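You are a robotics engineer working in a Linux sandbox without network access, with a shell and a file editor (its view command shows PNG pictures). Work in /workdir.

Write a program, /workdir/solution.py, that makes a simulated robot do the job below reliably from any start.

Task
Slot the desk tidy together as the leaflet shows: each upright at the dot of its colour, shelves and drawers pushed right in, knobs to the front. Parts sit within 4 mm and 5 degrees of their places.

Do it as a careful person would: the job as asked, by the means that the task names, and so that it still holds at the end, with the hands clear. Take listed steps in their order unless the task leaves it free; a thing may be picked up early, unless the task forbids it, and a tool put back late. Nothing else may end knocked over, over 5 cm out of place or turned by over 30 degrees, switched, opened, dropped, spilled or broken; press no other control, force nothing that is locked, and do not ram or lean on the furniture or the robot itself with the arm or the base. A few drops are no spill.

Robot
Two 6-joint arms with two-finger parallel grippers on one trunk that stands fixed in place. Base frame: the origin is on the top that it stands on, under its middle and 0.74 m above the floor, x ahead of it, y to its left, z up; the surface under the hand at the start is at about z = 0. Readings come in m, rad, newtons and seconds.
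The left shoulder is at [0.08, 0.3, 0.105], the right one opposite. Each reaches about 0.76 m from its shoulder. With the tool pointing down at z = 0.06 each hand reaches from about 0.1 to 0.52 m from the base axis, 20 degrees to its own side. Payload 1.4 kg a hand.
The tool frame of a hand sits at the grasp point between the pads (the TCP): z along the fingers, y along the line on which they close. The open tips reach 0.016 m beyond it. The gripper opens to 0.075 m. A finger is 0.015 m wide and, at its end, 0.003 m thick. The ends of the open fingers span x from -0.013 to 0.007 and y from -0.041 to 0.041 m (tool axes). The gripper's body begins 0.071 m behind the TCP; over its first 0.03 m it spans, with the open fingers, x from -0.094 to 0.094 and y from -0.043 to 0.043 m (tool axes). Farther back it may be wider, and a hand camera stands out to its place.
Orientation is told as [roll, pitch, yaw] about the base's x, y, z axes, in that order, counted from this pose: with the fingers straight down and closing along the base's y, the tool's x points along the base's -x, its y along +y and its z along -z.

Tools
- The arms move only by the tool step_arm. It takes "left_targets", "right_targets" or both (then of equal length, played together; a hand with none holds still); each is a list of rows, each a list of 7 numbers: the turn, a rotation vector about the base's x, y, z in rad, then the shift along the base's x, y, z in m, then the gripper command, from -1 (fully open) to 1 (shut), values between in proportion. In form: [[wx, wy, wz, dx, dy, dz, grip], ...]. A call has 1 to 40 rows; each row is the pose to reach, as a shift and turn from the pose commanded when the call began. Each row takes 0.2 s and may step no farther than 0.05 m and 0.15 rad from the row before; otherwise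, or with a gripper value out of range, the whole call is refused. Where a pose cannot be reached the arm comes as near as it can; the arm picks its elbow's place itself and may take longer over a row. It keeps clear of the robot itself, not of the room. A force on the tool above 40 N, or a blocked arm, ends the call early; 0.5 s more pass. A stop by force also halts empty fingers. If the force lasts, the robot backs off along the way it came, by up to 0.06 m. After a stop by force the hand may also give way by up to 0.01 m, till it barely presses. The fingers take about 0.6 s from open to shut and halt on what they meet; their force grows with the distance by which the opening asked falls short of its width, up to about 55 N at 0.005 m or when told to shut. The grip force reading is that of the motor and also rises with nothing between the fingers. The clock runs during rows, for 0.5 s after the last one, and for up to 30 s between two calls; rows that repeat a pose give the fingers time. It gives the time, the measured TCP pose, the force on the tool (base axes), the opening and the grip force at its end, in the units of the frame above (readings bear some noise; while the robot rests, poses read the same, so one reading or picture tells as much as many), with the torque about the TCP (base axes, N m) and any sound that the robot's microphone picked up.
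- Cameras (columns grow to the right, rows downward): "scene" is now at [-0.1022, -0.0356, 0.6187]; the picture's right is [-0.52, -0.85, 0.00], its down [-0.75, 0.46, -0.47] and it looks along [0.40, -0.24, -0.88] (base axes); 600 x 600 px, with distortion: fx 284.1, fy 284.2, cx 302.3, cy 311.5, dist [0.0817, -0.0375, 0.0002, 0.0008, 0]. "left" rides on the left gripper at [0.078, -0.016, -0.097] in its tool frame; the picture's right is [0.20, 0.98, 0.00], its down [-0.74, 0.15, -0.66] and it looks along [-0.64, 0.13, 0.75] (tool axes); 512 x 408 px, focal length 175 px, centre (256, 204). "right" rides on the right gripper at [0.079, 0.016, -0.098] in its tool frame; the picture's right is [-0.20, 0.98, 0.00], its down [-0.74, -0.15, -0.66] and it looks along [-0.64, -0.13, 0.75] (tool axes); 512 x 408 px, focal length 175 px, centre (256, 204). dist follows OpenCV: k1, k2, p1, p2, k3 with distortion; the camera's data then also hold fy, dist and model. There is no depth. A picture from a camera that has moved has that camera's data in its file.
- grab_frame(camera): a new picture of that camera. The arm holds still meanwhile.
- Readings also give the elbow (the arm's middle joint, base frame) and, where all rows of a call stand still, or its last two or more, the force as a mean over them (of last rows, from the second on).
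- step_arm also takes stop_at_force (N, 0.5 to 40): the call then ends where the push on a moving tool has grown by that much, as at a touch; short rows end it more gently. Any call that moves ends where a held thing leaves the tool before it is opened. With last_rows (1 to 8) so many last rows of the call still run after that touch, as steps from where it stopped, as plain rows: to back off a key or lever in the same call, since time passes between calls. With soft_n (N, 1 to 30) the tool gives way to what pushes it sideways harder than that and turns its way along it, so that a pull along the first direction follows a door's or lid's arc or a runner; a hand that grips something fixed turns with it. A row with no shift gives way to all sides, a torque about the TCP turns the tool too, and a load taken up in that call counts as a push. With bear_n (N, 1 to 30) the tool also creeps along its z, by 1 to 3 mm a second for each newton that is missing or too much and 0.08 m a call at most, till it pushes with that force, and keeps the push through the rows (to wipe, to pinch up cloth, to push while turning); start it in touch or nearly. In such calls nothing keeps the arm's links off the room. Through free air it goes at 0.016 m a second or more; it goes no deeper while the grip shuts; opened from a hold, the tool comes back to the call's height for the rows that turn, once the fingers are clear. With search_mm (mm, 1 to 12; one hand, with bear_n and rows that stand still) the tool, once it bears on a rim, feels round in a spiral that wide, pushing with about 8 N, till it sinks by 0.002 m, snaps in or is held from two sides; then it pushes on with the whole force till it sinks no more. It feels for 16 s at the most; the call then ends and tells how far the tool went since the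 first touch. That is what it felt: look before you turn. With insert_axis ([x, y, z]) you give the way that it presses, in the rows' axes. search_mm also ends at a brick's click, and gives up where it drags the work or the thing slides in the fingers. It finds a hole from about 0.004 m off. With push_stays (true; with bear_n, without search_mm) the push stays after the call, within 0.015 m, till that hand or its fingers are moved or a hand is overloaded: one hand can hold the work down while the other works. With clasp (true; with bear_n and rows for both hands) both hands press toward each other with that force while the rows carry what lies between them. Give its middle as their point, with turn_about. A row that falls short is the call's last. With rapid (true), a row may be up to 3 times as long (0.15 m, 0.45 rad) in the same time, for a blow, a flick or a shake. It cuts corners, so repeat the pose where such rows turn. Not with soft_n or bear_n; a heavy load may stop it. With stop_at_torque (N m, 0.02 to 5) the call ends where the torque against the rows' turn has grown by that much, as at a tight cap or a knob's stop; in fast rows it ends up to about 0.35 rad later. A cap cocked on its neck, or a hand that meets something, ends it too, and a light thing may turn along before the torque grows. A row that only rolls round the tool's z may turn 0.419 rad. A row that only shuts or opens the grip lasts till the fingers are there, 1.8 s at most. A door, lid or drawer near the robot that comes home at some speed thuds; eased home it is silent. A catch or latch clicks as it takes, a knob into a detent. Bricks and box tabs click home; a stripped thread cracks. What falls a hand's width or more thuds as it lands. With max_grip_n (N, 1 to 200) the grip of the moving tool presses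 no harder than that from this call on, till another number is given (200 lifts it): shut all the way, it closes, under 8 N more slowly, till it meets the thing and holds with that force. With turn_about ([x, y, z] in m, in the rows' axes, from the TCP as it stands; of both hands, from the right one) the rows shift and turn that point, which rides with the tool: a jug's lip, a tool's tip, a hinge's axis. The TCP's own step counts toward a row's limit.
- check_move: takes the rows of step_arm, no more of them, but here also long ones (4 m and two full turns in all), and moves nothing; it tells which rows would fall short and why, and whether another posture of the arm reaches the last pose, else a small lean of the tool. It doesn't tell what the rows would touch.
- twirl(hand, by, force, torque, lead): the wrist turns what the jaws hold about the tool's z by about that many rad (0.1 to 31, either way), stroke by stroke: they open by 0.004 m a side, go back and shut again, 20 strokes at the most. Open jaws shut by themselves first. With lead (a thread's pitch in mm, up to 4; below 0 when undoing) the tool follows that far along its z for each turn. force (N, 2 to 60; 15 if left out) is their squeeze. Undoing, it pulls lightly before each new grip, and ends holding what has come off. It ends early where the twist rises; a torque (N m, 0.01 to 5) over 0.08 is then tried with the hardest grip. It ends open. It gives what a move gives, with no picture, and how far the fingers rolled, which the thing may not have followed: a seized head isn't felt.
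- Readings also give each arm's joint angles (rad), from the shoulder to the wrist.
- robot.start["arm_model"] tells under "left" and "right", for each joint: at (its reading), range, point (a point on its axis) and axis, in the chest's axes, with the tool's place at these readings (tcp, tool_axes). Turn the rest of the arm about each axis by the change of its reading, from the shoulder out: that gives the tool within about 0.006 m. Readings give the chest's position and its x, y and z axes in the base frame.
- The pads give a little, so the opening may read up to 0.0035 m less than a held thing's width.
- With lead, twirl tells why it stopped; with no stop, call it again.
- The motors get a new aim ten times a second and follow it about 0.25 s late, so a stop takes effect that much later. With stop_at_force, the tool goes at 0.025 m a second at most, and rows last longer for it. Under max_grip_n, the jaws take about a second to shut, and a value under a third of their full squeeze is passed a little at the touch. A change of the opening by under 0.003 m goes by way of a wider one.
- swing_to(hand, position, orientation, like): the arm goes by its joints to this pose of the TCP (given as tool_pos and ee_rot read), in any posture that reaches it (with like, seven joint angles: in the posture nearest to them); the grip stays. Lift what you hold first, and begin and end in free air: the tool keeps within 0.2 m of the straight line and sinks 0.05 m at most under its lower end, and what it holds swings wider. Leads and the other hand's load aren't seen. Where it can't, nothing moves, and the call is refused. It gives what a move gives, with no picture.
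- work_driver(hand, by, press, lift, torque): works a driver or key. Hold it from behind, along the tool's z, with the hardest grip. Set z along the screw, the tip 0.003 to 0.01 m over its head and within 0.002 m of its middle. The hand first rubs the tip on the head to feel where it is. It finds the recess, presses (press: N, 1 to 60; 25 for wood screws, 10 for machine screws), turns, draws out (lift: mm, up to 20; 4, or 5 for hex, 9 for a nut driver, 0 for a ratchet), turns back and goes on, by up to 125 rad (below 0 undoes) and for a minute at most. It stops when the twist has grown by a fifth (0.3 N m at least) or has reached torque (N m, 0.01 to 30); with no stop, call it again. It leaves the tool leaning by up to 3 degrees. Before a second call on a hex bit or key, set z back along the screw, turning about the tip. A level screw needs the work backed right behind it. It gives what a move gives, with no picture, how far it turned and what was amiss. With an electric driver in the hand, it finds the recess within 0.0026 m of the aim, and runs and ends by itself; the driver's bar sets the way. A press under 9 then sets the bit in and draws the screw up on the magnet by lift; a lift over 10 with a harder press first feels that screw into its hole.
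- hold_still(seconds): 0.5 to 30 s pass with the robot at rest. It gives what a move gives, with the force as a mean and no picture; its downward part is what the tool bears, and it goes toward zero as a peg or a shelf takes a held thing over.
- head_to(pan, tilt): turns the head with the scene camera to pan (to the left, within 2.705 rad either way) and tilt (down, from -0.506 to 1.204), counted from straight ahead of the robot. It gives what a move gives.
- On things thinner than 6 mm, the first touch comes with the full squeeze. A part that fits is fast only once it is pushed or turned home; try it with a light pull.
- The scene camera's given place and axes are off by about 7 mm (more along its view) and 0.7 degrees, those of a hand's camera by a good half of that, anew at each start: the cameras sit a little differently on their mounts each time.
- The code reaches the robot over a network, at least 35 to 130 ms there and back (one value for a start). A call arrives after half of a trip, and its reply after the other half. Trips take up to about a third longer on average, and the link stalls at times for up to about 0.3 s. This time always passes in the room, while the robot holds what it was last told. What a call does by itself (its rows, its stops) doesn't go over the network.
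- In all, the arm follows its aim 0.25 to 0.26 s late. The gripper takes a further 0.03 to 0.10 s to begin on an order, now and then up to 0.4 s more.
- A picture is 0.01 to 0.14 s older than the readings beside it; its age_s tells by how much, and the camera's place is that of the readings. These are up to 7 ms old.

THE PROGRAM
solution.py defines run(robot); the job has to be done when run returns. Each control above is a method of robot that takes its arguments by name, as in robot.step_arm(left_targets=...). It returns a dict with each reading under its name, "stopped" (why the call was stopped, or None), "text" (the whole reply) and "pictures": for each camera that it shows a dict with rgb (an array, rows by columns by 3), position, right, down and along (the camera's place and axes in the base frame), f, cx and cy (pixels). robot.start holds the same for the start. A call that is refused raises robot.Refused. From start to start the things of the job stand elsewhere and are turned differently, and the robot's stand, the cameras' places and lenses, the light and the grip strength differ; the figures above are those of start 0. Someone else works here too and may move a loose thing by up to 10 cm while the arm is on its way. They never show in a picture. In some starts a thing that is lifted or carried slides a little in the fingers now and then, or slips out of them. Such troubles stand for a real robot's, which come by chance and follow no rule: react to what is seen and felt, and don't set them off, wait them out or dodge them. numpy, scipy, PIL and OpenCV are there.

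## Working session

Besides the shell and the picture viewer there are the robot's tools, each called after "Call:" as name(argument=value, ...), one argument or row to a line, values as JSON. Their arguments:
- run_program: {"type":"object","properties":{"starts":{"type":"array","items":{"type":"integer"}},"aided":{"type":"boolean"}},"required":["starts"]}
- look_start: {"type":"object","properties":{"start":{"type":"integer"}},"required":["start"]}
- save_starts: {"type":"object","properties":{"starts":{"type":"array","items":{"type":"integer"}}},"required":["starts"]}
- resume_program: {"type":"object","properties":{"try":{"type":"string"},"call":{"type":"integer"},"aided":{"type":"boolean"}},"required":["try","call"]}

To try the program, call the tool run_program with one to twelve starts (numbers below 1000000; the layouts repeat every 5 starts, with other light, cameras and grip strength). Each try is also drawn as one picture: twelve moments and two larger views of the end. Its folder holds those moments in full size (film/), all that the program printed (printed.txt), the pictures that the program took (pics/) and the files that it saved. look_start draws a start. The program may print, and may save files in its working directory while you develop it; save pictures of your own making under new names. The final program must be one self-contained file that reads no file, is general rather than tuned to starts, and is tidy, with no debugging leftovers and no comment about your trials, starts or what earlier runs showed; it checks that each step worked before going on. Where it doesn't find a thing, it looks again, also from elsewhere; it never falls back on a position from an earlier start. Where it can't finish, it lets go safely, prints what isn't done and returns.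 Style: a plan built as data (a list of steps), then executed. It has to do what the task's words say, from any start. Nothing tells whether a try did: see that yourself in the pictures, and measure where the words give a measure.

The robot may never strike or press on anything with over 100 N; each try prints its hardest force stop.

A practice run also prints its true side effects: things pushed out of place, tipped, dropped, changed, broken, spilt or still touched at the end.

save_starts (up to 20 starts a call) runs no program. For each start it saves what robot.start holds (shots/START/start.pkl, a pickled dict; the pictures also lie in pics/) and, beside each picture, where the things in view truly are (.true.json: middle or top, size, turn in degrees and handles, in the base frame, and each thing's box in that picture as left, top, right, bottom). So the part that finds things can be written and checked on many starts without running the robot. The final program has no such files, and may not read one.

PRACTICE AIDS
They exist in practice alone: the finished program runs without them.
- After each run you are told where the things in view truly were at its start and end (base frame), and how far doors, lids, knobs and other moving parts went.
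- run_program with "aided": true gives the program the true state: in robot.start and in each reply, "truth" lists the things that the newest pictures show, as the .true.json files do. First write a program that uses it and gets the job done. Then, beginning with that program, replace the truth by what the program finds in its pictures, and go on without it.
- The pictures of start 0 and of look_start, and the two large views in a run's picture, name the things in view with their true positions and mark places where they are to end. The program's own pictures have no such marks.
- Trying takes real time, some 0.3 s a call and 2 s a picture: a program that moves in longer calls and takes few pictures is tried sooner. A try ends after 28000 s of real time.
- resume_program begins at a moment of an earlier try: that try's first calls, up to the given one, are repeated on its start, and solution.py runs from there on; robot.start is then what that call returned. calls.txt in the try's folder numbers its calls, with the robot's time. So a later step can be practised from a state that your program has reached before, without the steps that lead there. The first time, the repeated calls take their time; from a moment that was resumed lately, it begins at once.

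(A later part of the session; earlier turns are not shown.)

```bash
cd /workdir; cat src/h_bench.py src/i_survey.py
```

```text
# ---------------------------------------------------------------- what is known of the table

PARKED = np.array([-0.4, -1.0, 1.9, 0.67, 1.57, 0.0])
SHELVES = ("shelf 1", "shelf 2", "shelf 3")
STANDING = ("base", "long holder", "short holder", "shelf rest", "pink drawer", "mint drawer", "purple drawer")
SURE, LIKELY = 0.72, 0.41


def grip_pose(point, facing, lean):
    """A tool pose at a point (mm): camera facing that way round z, fingers leaning the same way (degrees)."""
    return at(*point) @ spin(z=facing * DEG) @ spin(y=-lean * DEG) @ frame(TOOL_DOWN)


def hand_room(arm, poses):
    """For many tool poses: the joints' leeway, or less near the trunk, the arm's column and shunned postures."""
    joints = arm.link.joints(poses)
    told, places = arm.told.unfold(np.nan_to_num(joints))
    points = np.stack([places[..., 2, :], places[..., 3, :], (told @ arm.mount)[..., :3, 3], told[..., :3, 3]], axis=-2)
    trunk = np.hypot(points[..., 0] + 0.22 * np.maximum(points[..., 2] - 0.04, 0), points[..., 1]) - 0.04
    gaps = np.minimum(trunk, COLUMN.distance(points - arm.told.foot)) - (LINK_RADIUS, LINK_RADIUS, CAMERA_RADIUS, 0.03)
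    shunned = np.any(norm((joints[..., None, :] - arm.shunned) * JOINT_LEVER) < 0.025, axis=-1)
    return np.minimum(np.minimum(leeway(joints), 4 * gaps.min(-1)), np.where(shunned, -0.015, 1))


def unpacked_kit():
    """All things by name, the parts sitting in their holders."""
    shapes = {"base": base_shape(), "back board": board_shape(), "panda rail": rail_shape(),
              "lemon panel": panel_shape(), "shelf rest": rest_shape(),
              "long holder": Shape([block(-125, 125, -55, 55, 0, 20, "pine")]),
              "short holder": Shape([block(-80, 80, -50, 50, 0, 20, "pine")])}
    for colour, grooves in zip(SLOT_X, ((0, 1), (1, "panel"), ("panel", 2), (2, 0))):
        shapes[colour + " upright"] = upright_shape(colour, *grooves)
    shapes.update({name: shelf_shape() for name in SHELVES})
    shapes.update({paint + " drawer": drawer_shape(paint) for paint in ("pink", "mint", "purple")})
    things = {name: Thing(name, shape) for name, shape in shapes.items()}
    for name, seat in (("lemon panel", at(0, -36, 5)), ("panda rail", at(0, 0, 5)), ("back board", at(0, 36, 0))):
        things[name].put(things["long holder"], seat)
    for colour, x in zip(SLOT_X, (-57, -19, 19, 57)):
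        things[colour + " upright"].put(things["short holder"], at(x))
    for name, x in zip(SHELVES, (-88, 0, 88)):
        things[name].put(things["shelf rest"], at(x, 0, 14))
    return things


class Doubt:
    """The joint uncertainty (mm, degrees) of the arms' offsets, the scene camera's seat and the things' places."""

    def __init__(self, spreads):
        ends = np.cumsum([len(values) for values in spreads.values()])
        self.span = {owner: np.arange(end - len(spreads[owner]), end) for owner, end in zip(spreads, ends)}
        self.matrix = np.diag(np.concatenate(list(spreads.values())) ** 2.0)

    def widen(self, owner, spreads):
        self.matrix[self.span[owner], self.span[owner]] += np.square(spreads)

    def rows(self, eye, thing):
        """How each error would move a thing in the picture of a camera, as twists."""
        rows = np.zeros((6, len(self.matrix)))
        rows[:, self.span[eye]], rows[:, self.span[thing]] = -eye.twists, thing.twists
        return rows

    def spreads(self, owner):
        """Independent corrections (columns), each one spread large."""
        return np.linalg.cholesky(self.matrix[np.ix_(self.span[owner], self.span[owner])])

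    def tilt(self, eye):
        """By how many degrees a camera may be turned from its pose."""
        return np.linalg.norm(eye.twists[3:] @ self.spreads(eye)) / np.sqrt(3) / DEG

    def explains(self, eye, thing, twist, noise):
        rows = self.rows(eye, thing)
        return twist @ np.linalg.solve(rows @ self.matrix @ rows.T + noise, twist) < 20

    def learn(self, eye, thing, twist, noise):
        """Shares out a seen misplacement among its likely causes; a surprising one means that the thing moved."""
        rows = self.rows(eye, thing)
        for spread in (0, 3, 10, 60):
            self.widen(thing, (spread, spread, spread / 2))
            if self.explains(eye, thing, twist, noise):
                break
        else:
            rows[:, self.span[eye]] = 0
        expected = rows @ self.matrix @ rows.T + noise
        debug("  learn", thing.name, spread, round(twist @ np.linalg.solve(expected, twist), 1))
        gain = np.linalg.solve(expected, rows @ self.matrix).T
        self.matrix = self.matrix - gain @ expected @ gain.T
        for owner, span in self.span.items():
            owner.correct(gain[span] @ twist)


class Bench:
    """The arms, the things, and the looking and travelling that every step needs.

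    hold is the hold on the part that is being carried, if any; fitted tells which part each step has put in.
    """

    def __init__(self, robot):
        self.robot = robot
        self.arms = [Arm(robot, hand) for hand in HANDS]
        self.things = unpacked_kit()
        self.base, self.hold, self.fitted = self.things["base"], None, {}
        self.head, self.zones = Head(robot, self.arms), [leaflet_zone(-1, 1)]
        self.doubt = Doubt({self.head: (6, 6, 9, 0.7, 0.7, 0.7),
                            **{arm: (0.7, 0.7, 1, 3, 2.3, 3.3, 2, 2, 2) for arm in self.arms},
                            **{thing: (0, 0, 0) for thing in self.things.values()}})

    def known(self):
        return [thing for thing in self.things.values() if thing.root.seat is not None]

    def standing(self):
        return [thing for thing in self.known() if thing.carrier is None]

    def carried(self, carrier):
        return [thing for thing in self.things.values() if thing.carrier is carrier]

    def loose(self, names):
        """Those of some parts that are not in the tidy yet."""
        return [self.things[name] for name in names if self.things[name].carrier is not self.base]

    def group(self, root, pose):
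        """The bodies of a thing and of what sits in it, if it stood at a pose."""
        return [(root.shape, pose)] + [(thing.shape, pose @ thing.seat) for thing in self.carried(root)]

    def strangers(self, root):
        return [thing.body for thing in self.known() if thing.root is not root]

    def other(self, arm):
        return self.arms[1 - self.arms.index(arm)]

    def obstacles(self, but=()):
        fixtures = [(hull, np.eye(4)) for hull in (*TRUNK, WALL, *self.zones)]
        return fixtures + [thing.obstacle for thing in self.known() if thing not in but]

    # ------------------------------------------------------------ travelling

    def travel(self, arm, joints):
        load = self.carried(arm)
        sweep = Sweep(arm, self.obstacles(load) + self.other(arm).hulls(), max(arm.opening, arm.width),
                      [(thing.shape, thing.seat) for thing in load])
        for margin, rounds in ((0.025, 24), (0.016, 50), (0.009, 120)):
            corners = Route(sweep, arm.joints, joints, margin).corners(rounds)
            if corners is not None:
                break
        else:
            raise Trouble(f"there is no free way for the {arm.hand} arm")
        debug("travel", arm.hand, margin, len(corners), round(norm(np.diff(corners, axis=0) * JOINT_LEVER).sum(), 2), joints)
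        path = []
        for first, last in zip(corners, corners[1:]):
            count = 4 + int(norm((last - first) * JOINT_LEVER) / 0.026)
            path += list(first + np.sin(np.linspace(0, np.pi / 2, count + 1)[1:, None]) ** 2 * (last - first))
        arm.move(path)

    def park(self, arm):
        if np.abs(arm.joints - PARKED).max() > 0.15:
            self.travel(arm, PARKED)

    def stand_back(self):
        for arm in self.arms:
            self.park(arm)

    def reach(self, arm, pose):
        """Takes a hand to a pose, or one leaned a little from it, with the other arm out of the way."""
        self.park(self.other(arm))
        self.travel(arm, arm.solve(arm.link.eased(pose)))

    # ------------------------------------------------------------ looking

    def stand(self, thing, pose, spread):
        """Takes a thing to stand at a pose, give or take some millimetres."""
        thing.put(None, pose)
        self.doubt.widen(thing, (spread, spread, spread / 2))

    def locate(self, view, root, area, tilt):
        """The likeliest pose of a thing in an area of the table, and the share of its outline that is found there."""
        others, found = self.strangers(root), [(0.0, 0.0, np.eye(4))]
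        hidden = view.blind | view.covered([apply(pose, shape.hull.corners) for shape, pose in others], 0)
        for colour, place in likely_places(view, self.group(root, np.eye(4)), hidden, area, 4):
            pixels_per_mm = MM * view.focal[0] / norm(view.pose[:3, 3] - apply(place, root.shape.middle))
            fit = Fit(view, self.group(root, place), freedom(place, (4 + tilt, 4 + tilt, 4 * tilt), (tilt, tilt, 5)), others,
                      round(4 + (8 + 3 * tilt) * pixels_per_mm))
            if colour > 0.12 and fit.count > 30:
                found.append((fit.quality + colour, fit.quality, fit.motion @ place))
            debug("   candidate", round(colour, 2), round(fit.quality, 2), fit.count, tw(place), tw(fit.motion @ place))
        _, quality, pose = max(found, key=lambda entry: entry[0])
        debug("locate", root.name, round(quality, 2), tw(pose))
        return pose, quality

    def find(self, eye, view, root, anywhere=False, play=1):
        """Finds a standing thing in a camera's picture and learns from that; gives the share of its outline seen.

        play is how much the camera may be bent away from its pose, counted from that of a hand in free air.
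        """
        noise = eye.give @ eye.give.T * play ** 2

        def aligned():
            view.pose = eye.camera
            rows, loose = self.doubt.rows(eye, root), freedom(root.place, (3, 3, 0), (0, 0, 1.2))
            spread = rows @ self.doubt.matrix @ rows.T + noise + loose @ loose.T
            fit = Fit(view, self.group(root, root.place), np.linalg.cholesky(spread), self.strangers(root),
                      6 if eye is self.head else 16)
            debug("find", getattr(eye, "hand", "head"), root.name, round(fit.quality, 2), fit.count, tw(inverse(root.place) @ fit.motion @ root.place))
            keep("find", view, self.group(root, root.place), self.strangers(root), fit)
            return fit

        fit = None if root.place is None else aligned()
        if fit is None or fit.quality < 0.6:
            area = TABLE if fit is None or anywhere else root.place[:2, 3] + [[-0.13], [0.13]]
            pose, quality = self.locate(view, root, area, max(self.doubt.tilt(eye), 0.7))
            if quality > max(LIKELY, fit.quality + 0.08 if fit else 0):
                debug("PLACED", root.name, tw(pose), tw(root.place) if fit else "")
                if fit is None or not self.doubt.explains(eye, root, unscrew(pose @ inverse(root.place)), 25 * noise):
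                    self.stand(root, pose, 60)
                self.doubt.learn(eye, root, unscrew(pose @ inverse(root.place)), 25 * noise)
                fit = aligned()
        if fit is None or fit.quality < LIKELY:
            return 0.0
        seen = inverse(view.pose) @ fit.motion @ root.place
        self.doubt.widen(root, (0.3, 0.3, 0.1))
        self.doubt.widen(eye, 0.01 if eye is self.head else 0.08)
        self.doubt.learn(eye, root, unscrew(fit.motion), (fit.doubt + noise) * (SURE / fit.quality) ** 4)
        view.pose = eye.camera
        root.seat = root.place if eye is self.head else view.pose @ seen
        debug("  offsets", eye.link.offsets / DEG if eye is not self.head else tw(eye.fix), "place", tw(root.place)[[0, 1, 5]], "seen", tw(inverse(root.place) @ root.seat))
        return fit.quality

    def glance(self, anywhere=False):
        """Looks over the whole table for things that are no longer where they were."""
        view = self.head.look()
        for root in self.standing():
            self.find(self.head, view, root, anywhere)
        self.zones = leaflet_zones(view)
        debug("zones", [zone.bounds[:, 1].round(2) for zone in self.zones])

    def sight(self, arm, root, play=1):
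        """Finds a standing thing in a new picture of a hand's camera, and gives that picture or None."""
        view = arm.look()
        if self.doubt.tilt(arm) > 1.2:
            spreads, groups = self.doubt.spreads(arm), [self.group(thing, thing.place) for thing in self.standing()]
            arm.correct(spreads @ likely_bearing(view, groups, arm.twists @ spreads))
            debug("bearing", arm.hand, arm.link.offsets / DEG)
        return view if self.find(arm, view, root, play=play) else None

    def refit(self, view, part, *spreads):
        """Corrects a part's seat by a picture, trying wider (mm, degrees) spreads as needed; tells if it was found."""
        others, fits = [thing.body for thing in self.known() if thing is not part], []
        pixels_per_mm = MM * view.focal[0] / norm(view.pose[:3, 3] - apply(part.pose, part.shape.middle))
        for shifts, turns in spreads:
            reach = round(3 + 2 * pixels_per_mm * (np.max(shifts) + np.max(turns)))
            fits.append(Fit(view, [part.body], freedom(part.pose, shifts, turns), others, reach))
            debug("  refit", part.name, round(fits[-1].quality, 2), fits[-1].count, tw(inverse(part.pose) @ fits[-1].motion @ part.pose))
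            keep("refit", view, [part.body], others, fits[-1])
            if fits[-1].quality > SURE:
                break
        fit = fits[int(np.argmax([fit.quality - 0.04 * rank for rank, fit in enumerate(fits)]))]
        if fit.quality > 0.35:
            part.seat = part.seat @ inverse(part.pose) @ fit.motion @ part.pose
        return fit.quality > 0.35

    def viewpoints(self, point, size=0.0, facing=None, best_lean=15):
        """Hands and free poses, the best first, from which a thing of some size at a point can be seen."""
        options = []
        for arm, swing, lean, far in product(self.arms, range(-40, 41, 20), range(-15, 61, 15), (0.07, 0.11, 0.17)):
            outward = (point - arm.link.foot)[:2]
            ahead = np.arctan2(outward[1], outward[0]) if facing is None else facing
            pose = grip_pose(point / MM, ahead / DEG + swing, lean) @ shift(-0.2 * size, 0, -far)
            room = hand_room(arm, pose)
            if room > 0.05 and not self.carried(arm):
                cost = 0.003 * abs(lean - best_lean) + 0.002 * abs(swing) + 0.6 * abs(far - 0.1) + 0.3 * norm(outward)
                options.append((cost - min(room, 0.15), arm, pose))
        given = []
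        for _, arm, pose in sorted(options, key=lambda option: option[0]):
            if all(apart(pose, earlier) > 0.08 for earlier in given) and \
                    Sweep(arm, self.obstacles(), arm.width).gaps(arm.solve([pose])).min() > 0.025:
                given.append(pose)
                yield arm, pose

    def inspect(self, root, accept=lambda view: True):
        """Looks at a standing thing from close by, from several sides if need be."""
        height = max(apply(pose, shape.hull.corners)[:, 2].max() for shape, pose in self.group(root, np.eye(4)))
        for _ in range(2):
            for arm, pose in islice(self.viewpoints(apply(root.pose, 0.7 * height * Z), height), 3):
                self.reach(arm, pose)
                view = self.sight(arm, root)
                if view and accept(view):
                    return
            self.stand_back()
            self.glance(anywhere=True)
        raise Trouble(f"the {root.name} cannot be made out")


# ---------------------------------------------------------------- the first look round

def clear_the_view(bench):
    for arm in bench.arms:
        arm.find_fingers(View(bench.robot.start["pictures"][arm.hand]))
        arm.glide(arm.link.eased(shift(z=0.09) @ arm.pose), 0.015)
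        arm.glide(arm.link.eased(shift(z=0.03) @ arm.pose, 0.3), 0.02)
    bench.stand_back()


def views_of_the_table(bench):
    """Pictures from the head: as it stands, with each arm swung aside, and turned; then from the hands."""
    head, (pan, tilt) = bench.head, bench.robot.start["head pan, tilt"]
    yield head, head.look()
    for arm in sorted(bench.arms, key=lambda arm: -arm.link.side * pan):
        bench.travel(arm, PARKED + (1.2, 0, 0, 0, 0, 0))
        yield head, head.look()
        bench.park(arm)
    for swing in (0.6, -0.6, 0):
        bench.robot.head_to(pan=pan + swing, tilt=tilt)
        yield head, head.look()
    for y in (0, 0.3, 0.6, -0.3, -0.6):
        for arm, pose in islice(bench.viewpoints(np.array([0.3, y, 0.14]), 0.2), 1):
            bench.reach(arm, pose)
            yield arm, arm.look()


def sort_uprights(bench, view):
    """Reads the colour on top of each upright in the holder; tells whether all four are plain."""
    uprights = [bench.things[colour + " upright"] for colour in SLOT_X]
    seats, mark = [upright.seat for upright in uprights], grid((-1.5, 0, 1.5), (5, 9, 13), [148]) * MM
    votes = np.array([view.likeness_at(apply(upright.pose, mark), view.blind).mean(0) for upright in uprights])
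    votes = votes[:, [PAINT_INDEX[colour] for colour in SLOT_X]]
    order = max(permutations(range(4)), key=lambda order: votes[order, range(4)].sum())
    debug("colours", order, votes[order, range(4)], votes.sum())
    for upright, place in zip(uprights, order):
        upright.seat = seats[place]
    return np.sort(votes[order, range(4)])[1] > 0.15


def survey(bench, step):
    clear_the_view(bench)
    roots = [bench.things[name] for name in STANDING]
    for eye, view in views_of_the_table(bench):
        for root in roots:
            if root.place is None:
                bench.find(eye, view, root)
        missing = [root.name for root in roots if root.place is None]
        if not missing:
            break
    else:
        raise Trouble("not found: " + ", ".join(missing))
    bench.inspect(bench.things["short holder"], partial(sort_uprights, bench))
    bench.inspect(bench.base)
```

```bash
cd /workdir; cat src/e_kin.py src/f_room.py src/g_arm.py
```

```text
# ---------------------------------------------------------------- the arm's geometry

JOINT_RANGE = np.array([[-2.583, -1.536, 0.035, -1.536, 0.035, -2.06], [3.019, 2.06, 3.054, 1.536, 3.107, 2.06]])
JOINT_LEVER = np.array([0.4, 0.45, 0.4, 0.28, 0.22, 0.12])
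TOOL_DOWN = np.diag([-1.0, 1.0, -1.0])
UPPER_ARM, FOREARM, WRIST_DROP = 0.264, np.array([0.245, 0.0, 0.06]), 0.074
TOOL_FROM_WRIST = np.array([0.044, 0.0, 0.1662])
HAND_WEIGHT_AT = np.array([-0.056, 0.0, -0.107, 1.0])
FRICTION = np.array([3.5, 8.1, 8.4, 11.1, 9.7, 9.5]) * 1e-3
FRICTION_PER_LEVER = np.array([0, 23.5, 23.5, 42, 42, 42]) * 1e-3
STIFFNESS = np.array([80, 80, 80, 10, 10, 10.0])
HOME = np.array([0.02, 0.43, 1.33, 1.39, 1.57, 0.02])
COLUMN = Hull(np.r_[grid((-90, 55), (-55, 55), (-105, 35)), grid([85], (-25, 25), (-105, -5))] * MM)


def about(axis, angles):
    """Rotation matrices about one of the three axes."""
    first, second = (axis + 1) % 3, (axis + 2) % 3
    matrix = np.zeros(np.shape(angles) + (3, 3))
    matrix[..., axis, axis] = 1
    matrix[..., first, first] = matrix[..., second, second] = np.cos(angles)
    matrix[..., second, first] = np.sin(angles)
    matrix[..., first, second] = -np.sin(angles)
    return matrix


class Linkage:
    """Six joint readings to a tool pose and back, for one or many at a time.

    The joints truly stand off their readings by offsets. The tool's place is read about right in the HOME
    posture all the same, so the foot shifts to make up for them there.
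    """

    def __init__(self, hand):
        self.side = 1 if hand == "left" else -1
        self.foot, self.offsets = np.array([0.06, 0.3 * self.side, 0.105]), np.zeros(6)

    @property
    def column(self):
        return COLUMN, shift(*self.foot)

    def correct(self, amounts):
        """Adds to the offsets (six amounts, degrees) and to the tool's misplacement at HOME (three, mm)."""
        before = self.pose(HOME)
        self.offsets = self.offsets + amounts[:6] * DEG
        self.foot = self.foot + (before - self.pose(HOME))[:3, 3] + amounts[6:] * MM

    def corrections(self, joints):
        """How the hand moves for each amount of a correction (columns)."""
        twists, at_home = self.twists(joints), self.twists(HOME)
        twists[:3] -= at_home[:3] + cross(at_home[3:].T, self.pose(HOME)[:3, 3]).T
        return np.c_[twists * DEG, np.eye(6, 3) * MM]

    def unfold(self, joints):
        """The tool's pose, and the places of the shoulder, the elbow and the two wrist joints."""
        q = np.moveaxis(joints + self.offsets, -1, 0)
        swung = about(2, -self.side * q[0])
        wrist = swung @ about(1, q[1] + q[2] + q[3] - np.pi)
        places = [self.foot + 0.02 * swung[..., 0]]
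        places.append(places[-1] + UPPER_ARM * (swung @ about(1, q[1]))[..., 2])
        places.append(places[-1] + swung @ about(1, q[1] + q[2] - np.pi / 2) @ FOREARM)
        places.append(places[-1] - WRIST_DROP * wrist[..., 2])
        pose = np.zeros(q.shape[1:] + (4, 4))
        pose[..., :3, :3] = wrist @ about(0, self.side * (q[4] - np.pi / 2)) @ about(2, self.side * q[5]) @ TOOL_DOWN
        pose[..., :3, 3] = places[-1] + pose[..., :3, :3] @ TOOL_FROM_WRIST
        pose[..., 3, 3] = 1
        return pose, np.stack(places, axis=-2)

    def pose(self, joints):
        return self.unfold(joints)[0]

    def twists(self, joints):
        """How the hand moves for a small turn of each joint (columns)."""
        change = (self.pose(joints + 1e-6 * np.eye(6)) @ inverse(self.pose(joints)) - np.eye(4)) / 1e-6
        return change[:, [0, 1, 2, 2, 0, 1], [3, 3, 3, 1, 2, 0]].T

    def levers(self, joints, point):
        """How a point of the tool moves for a small turn of each joint (columns)."""
        twists = self.twists(joints)
        return twists[:3] + cross(twists[3:].T, apply(self.pose(joints), point)).T

    def friction(self, joints):
        """By how much each joint's command has to lead it: the more, the more of the arm's weight it bears."""
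        poses, places = self.unfold(joints + 1e-6 * np.eye(7, 6))
        heights = poses[:, 2] @ HAND_WEIGHT_AT + 1.1 * places[:, 1, 2]
        return FRICTION + FRICTION_PER_LEVER * np.abs(heights[:6] - heights[6]) / 1e-6

    def joints(self, pose):
        """The joint readings at a pose; not-a-number where the arm is too short."""
        wrist = pose[..., :3, 3] - pose[..., :3, :3] @ TOOL_FROM_WRIST - self.foot
        swing = np.arctan2(wrist[..., 1], wrist[..., 0])
        local = about(2, -swing) @ pose[..., :3, :3] @ TOOL_DOWN
        pitch = np.arctan2(local[..., 0, 2], local[..., 2, 2])
        out = norm(wrist[..., :2]) - 0.02 + WRIST_DROP * np.sin(pitch)
        up = wrist[..., 2] + WRIST_DROP * np.cos(pitch)
        span, lower = np.hypot(out, up), norm(FOREARM)
        with np.errstate(invalid="ignore"):
            shoulder = np.arctan2(out, up) - np.arccos((UPPER_ARM ** 2 + span ** 2 - lower ** 2) / (2 * UPPER_ARM * span))
            elbow = np.arccos((span ** 2 - UPPER_ARM ** 2 - lower ** 2) / (2 * UPPER_ARM * lower))
        elbow = elbow + np.arctan2(FOREARM[2], FOREARM[0])
        return np.stack([-self.side * swing, shoulder, elbow, pitch + np.pi - shoulder - elbow,
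                         np.pi / 2 - self.side * np.arcsin(np.clip(local[..., 1, 2], -1, 1)),
                         self.side * np.arctan2(local[..., 1, 0], local[..., 1, 1])], axis=-1) - self.offsets

    def eased(self, pose, room=0.06):
        """The pose, leaned outward about its tool point as little as gives the joints some room."""
        outward = (pose[:3, 3] - self.foot) * (1, 1, 0)
        axis = cross(outward, Z) / norm(outward)
        poses = np.array([frame(turn(axis * lean * DEG) @ pose[:3, :3], pose[:3, 3]) for lean in range(21)])
        return poses[np.argmax(np.minimum(leeway(self.joints(poses)), room))]


def leeway(joints):
    """How far the nearest joint is from the end of its travel or the arm from full stretch, in rad."""
    room = np.minimum(joints - JOINT_RANGE[0], JOINT_RANGE[1] - joints)
    room[..., 2] = np.minimum(room[..., 2], joints[..., 2] - 0.5)
    return np.nan_to_num(room.min(-1), nan=-1.0)


# ---------------------------------------------------------------- the things on the table, and ways round them

class Thing:
    """Something that stands on the table, sits in another thing or is held by an arm.

    seat is its pose in its carrier, or as the last picture showed it; place is the best guess from all
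    pictures of where it stands on the table.
    """

    def __init__(self, name, shape):
        self.name, self.shape = name, shape
        self.carrier, self.seat, self.place = None, None, None

    def put(self, carrier, seat):
        self.carrier, self.seat = carrier, seat
        self.place = flattened(seat) if carrier is None else None

    def correct(self, amounts):
        if self.place is not None:
            self.put(None, screw(self.twists @ amounts) @ self.place)

    @property
    def twists(self):
        return freedom(self.place, (1, 1, 0), (0, 0, 1))

    @property
    def pose(self):
        return self.seat if self.carrier is None else self.carrier.pose @ self.seat

    @property
    def root(self):
        return self.carrier.root if isinstance(self.carrier, Thing) else self

    @property
    def body(self):
        return self.shape, self.pose

    @property
    def obstacle(self):
        return self.shape.hull, self.pose


def rod(first, last, radius):
    """A hull round a straight stretch."""
    ball = np.r_[np.eye(3), -np.eye(3), grid(*[(-0.6, 0.6)] * 3)] * radius
    return Hull(np.r_[first + ball, last + ball])


LINK_RADIUS, CAMERA_RADIUS, FAR = 0.045, 0.022, 0.04
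TRUNK = [rod(0 * Z, 0.04 * Z, 0.06), rod(0.04 * Z, np.array([-0.12, 0, 0.6]), 0.04)]
WALL = Hull(grid((0.72, 0.9), (-1.5, 1.5), (0, 1.5)))
LEAFLET_PROFILE = ((0.505, 0), (0.6, 0.27), (0.8, 0.27), (0.8, 0))


def leaflet_zone(right, left):
    """The room that the leaflet would take along a stretch of the table's back."""
    return Hull(np.array([(x, y, z) for x, z in LEAFLET_PROFILE for y in (right, left)]))


def leaflet_zones(view):
    """The zones at the table's back where a picture does not show bare wood."""
    ys = np.arange(-1, 1, 0.02)
    wood = view.likeness_at(grid(np.arange(0.55, 0.68, 0.02), ys, [0.0]), view.blind)[:, PAINT_INDEX["table"]]
    covered = np.sort(wood.reshape(-1, len(ys)), axis=0)[-2] < 0.5
    ends = np.flatnonzero(np.diff(np.r_[0, covered, 0])).reshape(-1, 2)
    return [leaflet_zone(ys[first] - 0.05, ys[last - 1] + 0.05) for first, last in ends]


@cache
def gripper_skin(opening_mm):
    """Points all over the fingers and the gripper's body, in the tool's frame."""
    return np.concatenate([Hull(lump).dots((7 if lump[:, 2].min() > -0.07 else 16) * MM)
                           for lump in gripper_lumps(opening_mm * MM)])


def gaps_to(obstacles, points, radius=0):
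    """For each of some (hull, pose) pairs: the least distance to each row of points with their radii."""
    gaps, radius = np.full((len(obstacles), len(points)), FAR), np.broadcast_to(radius, points.shape[1])
    by_axis = np.ascontiguousarray(np.moveaxis(points, -1, 0), np.float32)
    reach = (radius + FAR).astype(np.float32)
    for least, (hull, pose) in zip(gaps, obstacles):
        corners, inside = apply(pose, hull.corners).astype(np.float32), True
        for values, low, high in zip(by_axis, corners.min(0), corners.max(0)):
            inside = inside & (values > low - reach) & (values < high + reach)
        row, point = np.nonzero(inside)
        if len(row):
            np.minimum.at(least, row, hull.distance(apply(inverse(pose), points[row, point])) - radius[point])
    return gaps


class Sweep:
    """How near an arm, with its fingers at some opening and its load, comes to the table and some obstacles."""

    def __init__(self, arm, obstacles, opening, load=()):
        self.link, self.obstacles = arm.link, obstacles
        skin = [gripper_skin(round(opening / MM))] + [apply(seat, shape.hull.dots(12 * MM)) for shape, seat in load]
        stalk = np.linspace(arm.mount[:3, 3], (-0.02, 0, -0.13), 4)
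        self.skin = np.concatenate(skin + [stalk])
        self.radius = np.r_[np.zeros(len(self.skin) - 4), [CAMERA_RADIUS] * 4, [LINK_RADIUS] * 13]

    def gaps(self, joints):
        """The distances to each obstacle, the arm's own column and the table (rows), for rows of joint angles."""
        pose, places = self.link.unfold(joints)
        steps = np.linspace(0, 1, 6)[:, None]
        points = np.concatenate([self.skin @ pose[:, :3, :3].transpose(0, 2, 1) + pose[:, None, :3, 3],
                                 places[:, :1] + steps[1:] * (places[:, 1:2] - places[:, :1]),
                                 places[:, 1:2] + steps * (places[:, 2:3] - places[:, 1:2]),
                                 places[:, 3:], (places[:, 2:3] + places[:, 3:]) / 2], axis=1)
        own = gaps_to([self.link.column], points[:, :len(self.skin)], self.radius[:len(self.skin)])
        return np.vstack([gaps_to(self.obstacles, points, self.radius), own, (points[..., 2] - self.radius).min(1) + 2 * MM])

    def exits(self, joints):
        """Joint angles on straight lines out from a pose: up, and along the gap between the fingers."""
        pose = self.link.pose(joints)
        along = cross(pose[:3, 1], Z)
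        poses = [shift(*far * (ahead * along + up * Z)) @ pose @ spin(y=far * lean)
                 for ahead, up in ((0, 1), (1, 0.1), (-1, 0.1), (0.7, 0.7), (-0.7, 0.7))
                 for far in (0.04, 0.1) for lean in (-3, 0, 3)]
        joints = self.link.joints(np.array(poses))
        return joints[leeway(joints) > 0]


class Route:
    """A search for a way through joint space that keeps a margin, or less from what is near at its ends."""

    def __init__(self, sweep, first, last, margin):
        self.sweep, self.ends, self.margin = sweep, np.array([first, last]), margin
        gaps = sweep.gaps(self.ends)
        self.end_margins = np.minimum(gaps - 3 * MM, gaps / 2)[:, None]
        self.random = np.random.default_rng(0)

    def is_free(self, joints):
        margins = self.end_margins + 0.08 * norm((joints[:, None] - self.ends) * JOINT_LEVER)
        return np.all(self.sweep.gaps(joints) >= np.minimum(margins.min(-1), self.margin), axis=0)

    def joins(self, first, last):
        line = np.linspace(first, last, 2 + int(np.abs(last - first) @ JOINT_LEVER / 0.02))
        return self.is_free(line[2::5]).all() and self.is_free(line).all() if len(line) > 8 else self.is_free(line).all()

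    def grow(self, tree):
        """Adds free branches to a tree, which is a list of ways from its root."""
        tips, count = np.array([way[-1] for way in tree]), 24
        chosen = self.random.integers(len(tree))
        line = self.ends[0] + self.random.uniform(0, 1, (count, 1)) * (self.ends[1] - self.ends[0])
        aims = np.r_[line + self.random.normal((0, -0.3, -0.2, -0.2, 0, 0), (0.4, 0.4, 0.4, 0.6, 0.3, 0.4), (count, 6)),
                     self.sweep.exits(tips[chosen])[::1 if len(tree) == 1 else 2]]
        parents = norm((aims[:, None] - tips) * JOINT_LEVER).argmin(1)
        parents[count:] = chosen
        steps = np.clip(aims, JOINT_RANGE[0] + 0.04, JOINT_RANGE[1] - 0.04) - tips[parents]
        steps *= np.minimum(1, 0.2 / (np.abs(steps) @ JOINT_LEVER + 1e-9))[:, None]
        lines = tips[parents, None] + np.linspace(0.1, 1, 10)[:, None] * steps[:, None]
        reached = self.is_free(lines.reshape(-1, 6)).reshape(-1, 10).cumprod(1).sum(1)
        grown = [tree[parent] + [line[free - 1]] for parent, line, free in zip(parents, lines, reached) if free > 2]
        tree += grown
        return grown

    def shortened(self, way):
        for _ in range(3):
            points = [*np.linspace(way[:-1], way[1:], 3, endpoint=False, axis=1).reshape(-1, 6), way[-1]]
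            way, here = [points[0]], 0
            while here < len(points) - 1:
                here = next((k for k in range(len(points) - 1, here + 1, -1) if self.joins(points[here], points[k])), here + 1)
                way.append(points[here])
            way = way[::-1]
        return way[::-1]

    def corners(self, rounds):
        """The corners of a free way, or None."""
        if self.joins(*self.ends):
            return self.ends
        trees = [[[end]] for end in self.ends]
        for side in islice(cycle((0, 1)), rounds):
            grown, others = self.grow(trees[side]), trees[1 - side]
            tips = np.array([way[-1] for way in others])
            for near in [grown[index] for index in self.random.permutation(len(grown))[:8]]:
                far = others[np.argmin(norm((tips - near[-1]) * JOINT_LEVER) + self.random.uniform(0, 0.15, len(tips)))]
                if self.joins(near[-1], far[-1]):
                    return self.shortened((near + far[::-1])[::1 - 2 * side])
        debug("route failed", self.margin, self.end_margins.min(0), [len(tree) for tree in trees], *self.ends)
        return None


# ---------------------------------------------------------------- moving an arm

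WIDEST = 0.075


class Trouble(Exception):
    """A step cannot go on as it was meant to."""


class Arm:
    """One arm, steered by its joints. told is the linkage as the robot takes it, link as the pictures teach it.

    aim is the command, less the arm's sag. way tells in which direction each joint last moved, and
    shunned lists postures that did not work.
    """

    def __init__(self, robot, hand):
        self.robot, self.hand = robot, hand
        self.told, self.link = Linkage(hand), Linkage(hand)
        self.take(robot.start)
        self.aim, self.way = self.joints, np.zeros(6)
        self.width, self.shunned = self.opening, np.empty((0, 6))
        self.given_mount = inverse(self.pose) @ View(robot.start["pictures"][hand]).read
        self.mount, self.calibrated = self.given_mount, False

    def take(self, reply):
        rotation = Rotation.from_euler("xyz", reply[self.hand + "_ee_rot"]).as_matrix() @ TOOL_DOWN
        self.joints = self.told.joints(frame(rotation, reply[self.hand + "_tool_pos"]))
        self.opening = reply[self.hand + "_opening"]
        self.force = np.array(reply[self.hand + "_contact_force"])
        self.reply = reply

    @property
    def pose(self):
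        return self.link.pose(self.joints)

    @property
    def camera(self):
        return self.pose @ self.mount

    @property
    def twists(self):
        return self.link.corrections(self.joints)

    @property
    def give(self):
        """Twists for how far the camera may be bent away from its pose in free air."""
        return np.c_[freedom(self.camera, 0.7, 0.1), self.link.twists(self.joints) * 0.2 * DEG]

    def correct(self, amounts):
        self.link.correct(amounts)

    def shun(self, joints):
        self.shunned = np.vstack([self.shunned, joints])

    def send(self, commands):
        """Plays rows of joint angles; tells whether they all ran."""
        commands = list(np.clip(commands, JOINT_RANGE[0] + 0.005, JOINT_RANGE[1] - 0.005))
        while commands:
            rows = [self.aim]
            while commands and len(rows) <= 40:
                step = pose_twist(inverse(self.told.pose(rows[-1])) @ self.told.pose(commands[0]))
                size = max(norm(step[:3]) / 0.042, norm(step[3:]) / 0.13)
                rows.append(commands.pop(0) if size <= 1 else rows[-1] + (commands[0] - rows[-1]) / np.ceil(size))
            start, *poses = self.told.pose(np.array(rows))
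            grip = np.clip(1 - 2 * self.width / WIDEST, -1, 1)
            targets = [[*turn_vector(pose @ inverse(start)), *(pose - start)[:3, 3], grip] for pose in poses]
            try:
                self.take(self.robot.step_arm(**{self.hand + "_targets": np.array(targets).tolist()}))
            except self.robot.Refused as refusal:
                raise Trouble(f"the {self.hand} arm refuses a move") from refusal
            self.aim = rows[-1]
            trace(self)
            if self.reply["stopped"] or "out of reach" in self.reply["text"]:
                self.shun(self.aim)
                self.aim, self.way = self.joints, np.zeros(6)
            if self.reply["stopped"]:
                return False
        return True

    def follow(self, path):
        """Goes along rows of joint angles, leading each joint by what its friction swallows."""
        commands, before = [], self.joints
        for joints in path:
            onward = (joints - before) * self.way > 0
            moving = onward | (np.abs(joints - before) > 1.2e-3)
            self.way = np.where(moving, np.sign(joints - before), self.way)
            before = np.where(moving, joints, before)
            commands.append(joints + self.way * self.link.friction(joints))
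        return self.send(commands + commands[-1:])

    def move(self, path):
        """Follows a path through free air, and learns the sag from where the joints come to rest."""
        if not self.follow(path):
            raise Trouble(f"the {self.hand} arm was stopped on its way")
        self.aim = np.where(self.way != 0, self.joints + self.way * self.link.friction(self.joints), self.aim)

    def solve(self, poses):
        joints = self.link.joints(np.array(poses))
        if leeway(joints).min() < -0.08:
            raise Trouble(f"the {self.hand} arm cannot reach there")
        return joints

    def straight(self, pose, step=0.008):
        """Joint angles along the straight line to a pose."""
        start = self.pose
        twist = pose_twist(inverse(start) @ pose)
        count = 1 + int(max(norm(twist[:3]), 0.2 * norm(twist[3:])) / step)
        return self.solve([between(start, pose, (k + 1) / count) for k in range(count)])

    def glide(self, pose, step=0.008):
        self.move(self.straight(pose, step))

    def settle(self, pose, point=(0, 0, 0), tolerance=0.9 * MM):
        """In free air: goes straight to a pose and trims the joints until a point of the tool is there; gives the miss."""
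        for _ in range(4):
            self.glide(pose)
            miss = max(norm(apply(self.pose, point) - apply(pose, point)),
                       0.12 * norm(turn_vector(inverse(pose) @ self.pose)))
            debug("  settle", (self.link.joints(pose) - self.joints) * 1000, self.way, round(miss / MM, 2))
            if miss < tolerance:
                break
        return miss

    def press(self, poses, point, forces):
        """In touch: goes on from the first of some poses, the soft joints wound up to push at a point of the tool."""
        path, commands = self.solve(poses), []
        for before, joints, force in zip(path, path[1:], forces[1:]):
            giving = np.linalg.solve(self.link.twists(joints), np.r_[force * 0.3 * MM, 0, 0, 0])
            lead = np.clip((joints - before + giving) / 6e-4, -1, 1) * self.link.friction(joints)
            commands.append(joints + lead + force @ self.link.levers(joints, point) / STIFFNESS)
        self.way = np.zeros(6)
        if not self.send(commands + commands[-1:]):
            raise Trouble(f"the {self.hand} arm was stopped")

    def relax(self):
        self.way = np.zeros(6)
        self.send([self.joints] * 2)

    def set_fingers(self, width):
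        if width != self.width:
            self.width = width
            self.send([self.aim] * 3)

    def find_fingers(self, view):
        """Learns from a picture of the open fingers where the camera truly sits."""
        view.pose = self.given_mount
        fingers = [(Wires(finger_lines(self.hand, self.opening)), np.eye(4))]
        fit = Fit(view, fingers, freedom(view.pose, (3, 3, 5), 0.3), reach=30)
        debug("fingers", self.hand, round(fit.quality, 2), tw(inverse(view.pose) @ inverse(fit.motion) @ view.pose))
        if fit.quality > 0.6:
            self.mount, self.calibrated = inverse(fit.motion) @ self.given_mount, True

    def look(self):
        view = View(self.robot.grab_frame(camera=self.hand)["pictures"][self.hand])
        self.joints = self.told.joints(view.read @ inverse(self.given_mount))
        if not self.calibrated and self.opening > 0.06:
            self.find_fingers(view)
        view.pose = self.camera
        view.blind = view.covered(apply(self.pose, gripper_lumps(self.opening)), 1)
        return view

    def hulls(self):
        pose, places = self.link.unfold(self.joints)
        links = [rod(first, last, LINK_RADIUS) for first, last in zip(places, places[1:])]
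        hand = Hull(np.r_[gripper_lumps(self.opening).reshape(-1, 3), self.mount[None, :3, 3] + (0.02, 0, 0)])
        return [(hull, np.eye(4)) for hull in links] + [self.link.column, (hand, pose)]


class Head:
    """The scene camera, with what the pictures teach about how it sits."""

    def __init__(self, robot, arms):
        self.robot, self.arms = robot, arms
        self.read, self.fix = np.eye(4), np.eye(4)

    @property
    def camera(self):
        return self.read @ self.fix

    @property
    def twists(self):
        return freedom(self.camera, 1, 1)

    @property
    def give(self):
        return freedom(self.camera, 0.7, 0.1)

    def correct(self, amounts):
        self.fix = self.fix @ twist_pose(amounts * np.repeat((MM, DEG), 3))

    def look(self):
        view = View(self.robot.grab_frame(camera="scene")["pictures"]["scene"])
        self.read = view.read
        view.pose = self.camera
        view.blind = view.covered([apply(pose, hull.corners) for arm in self.arms for hull, pose in arm.hulls()], 4)
        return view
```

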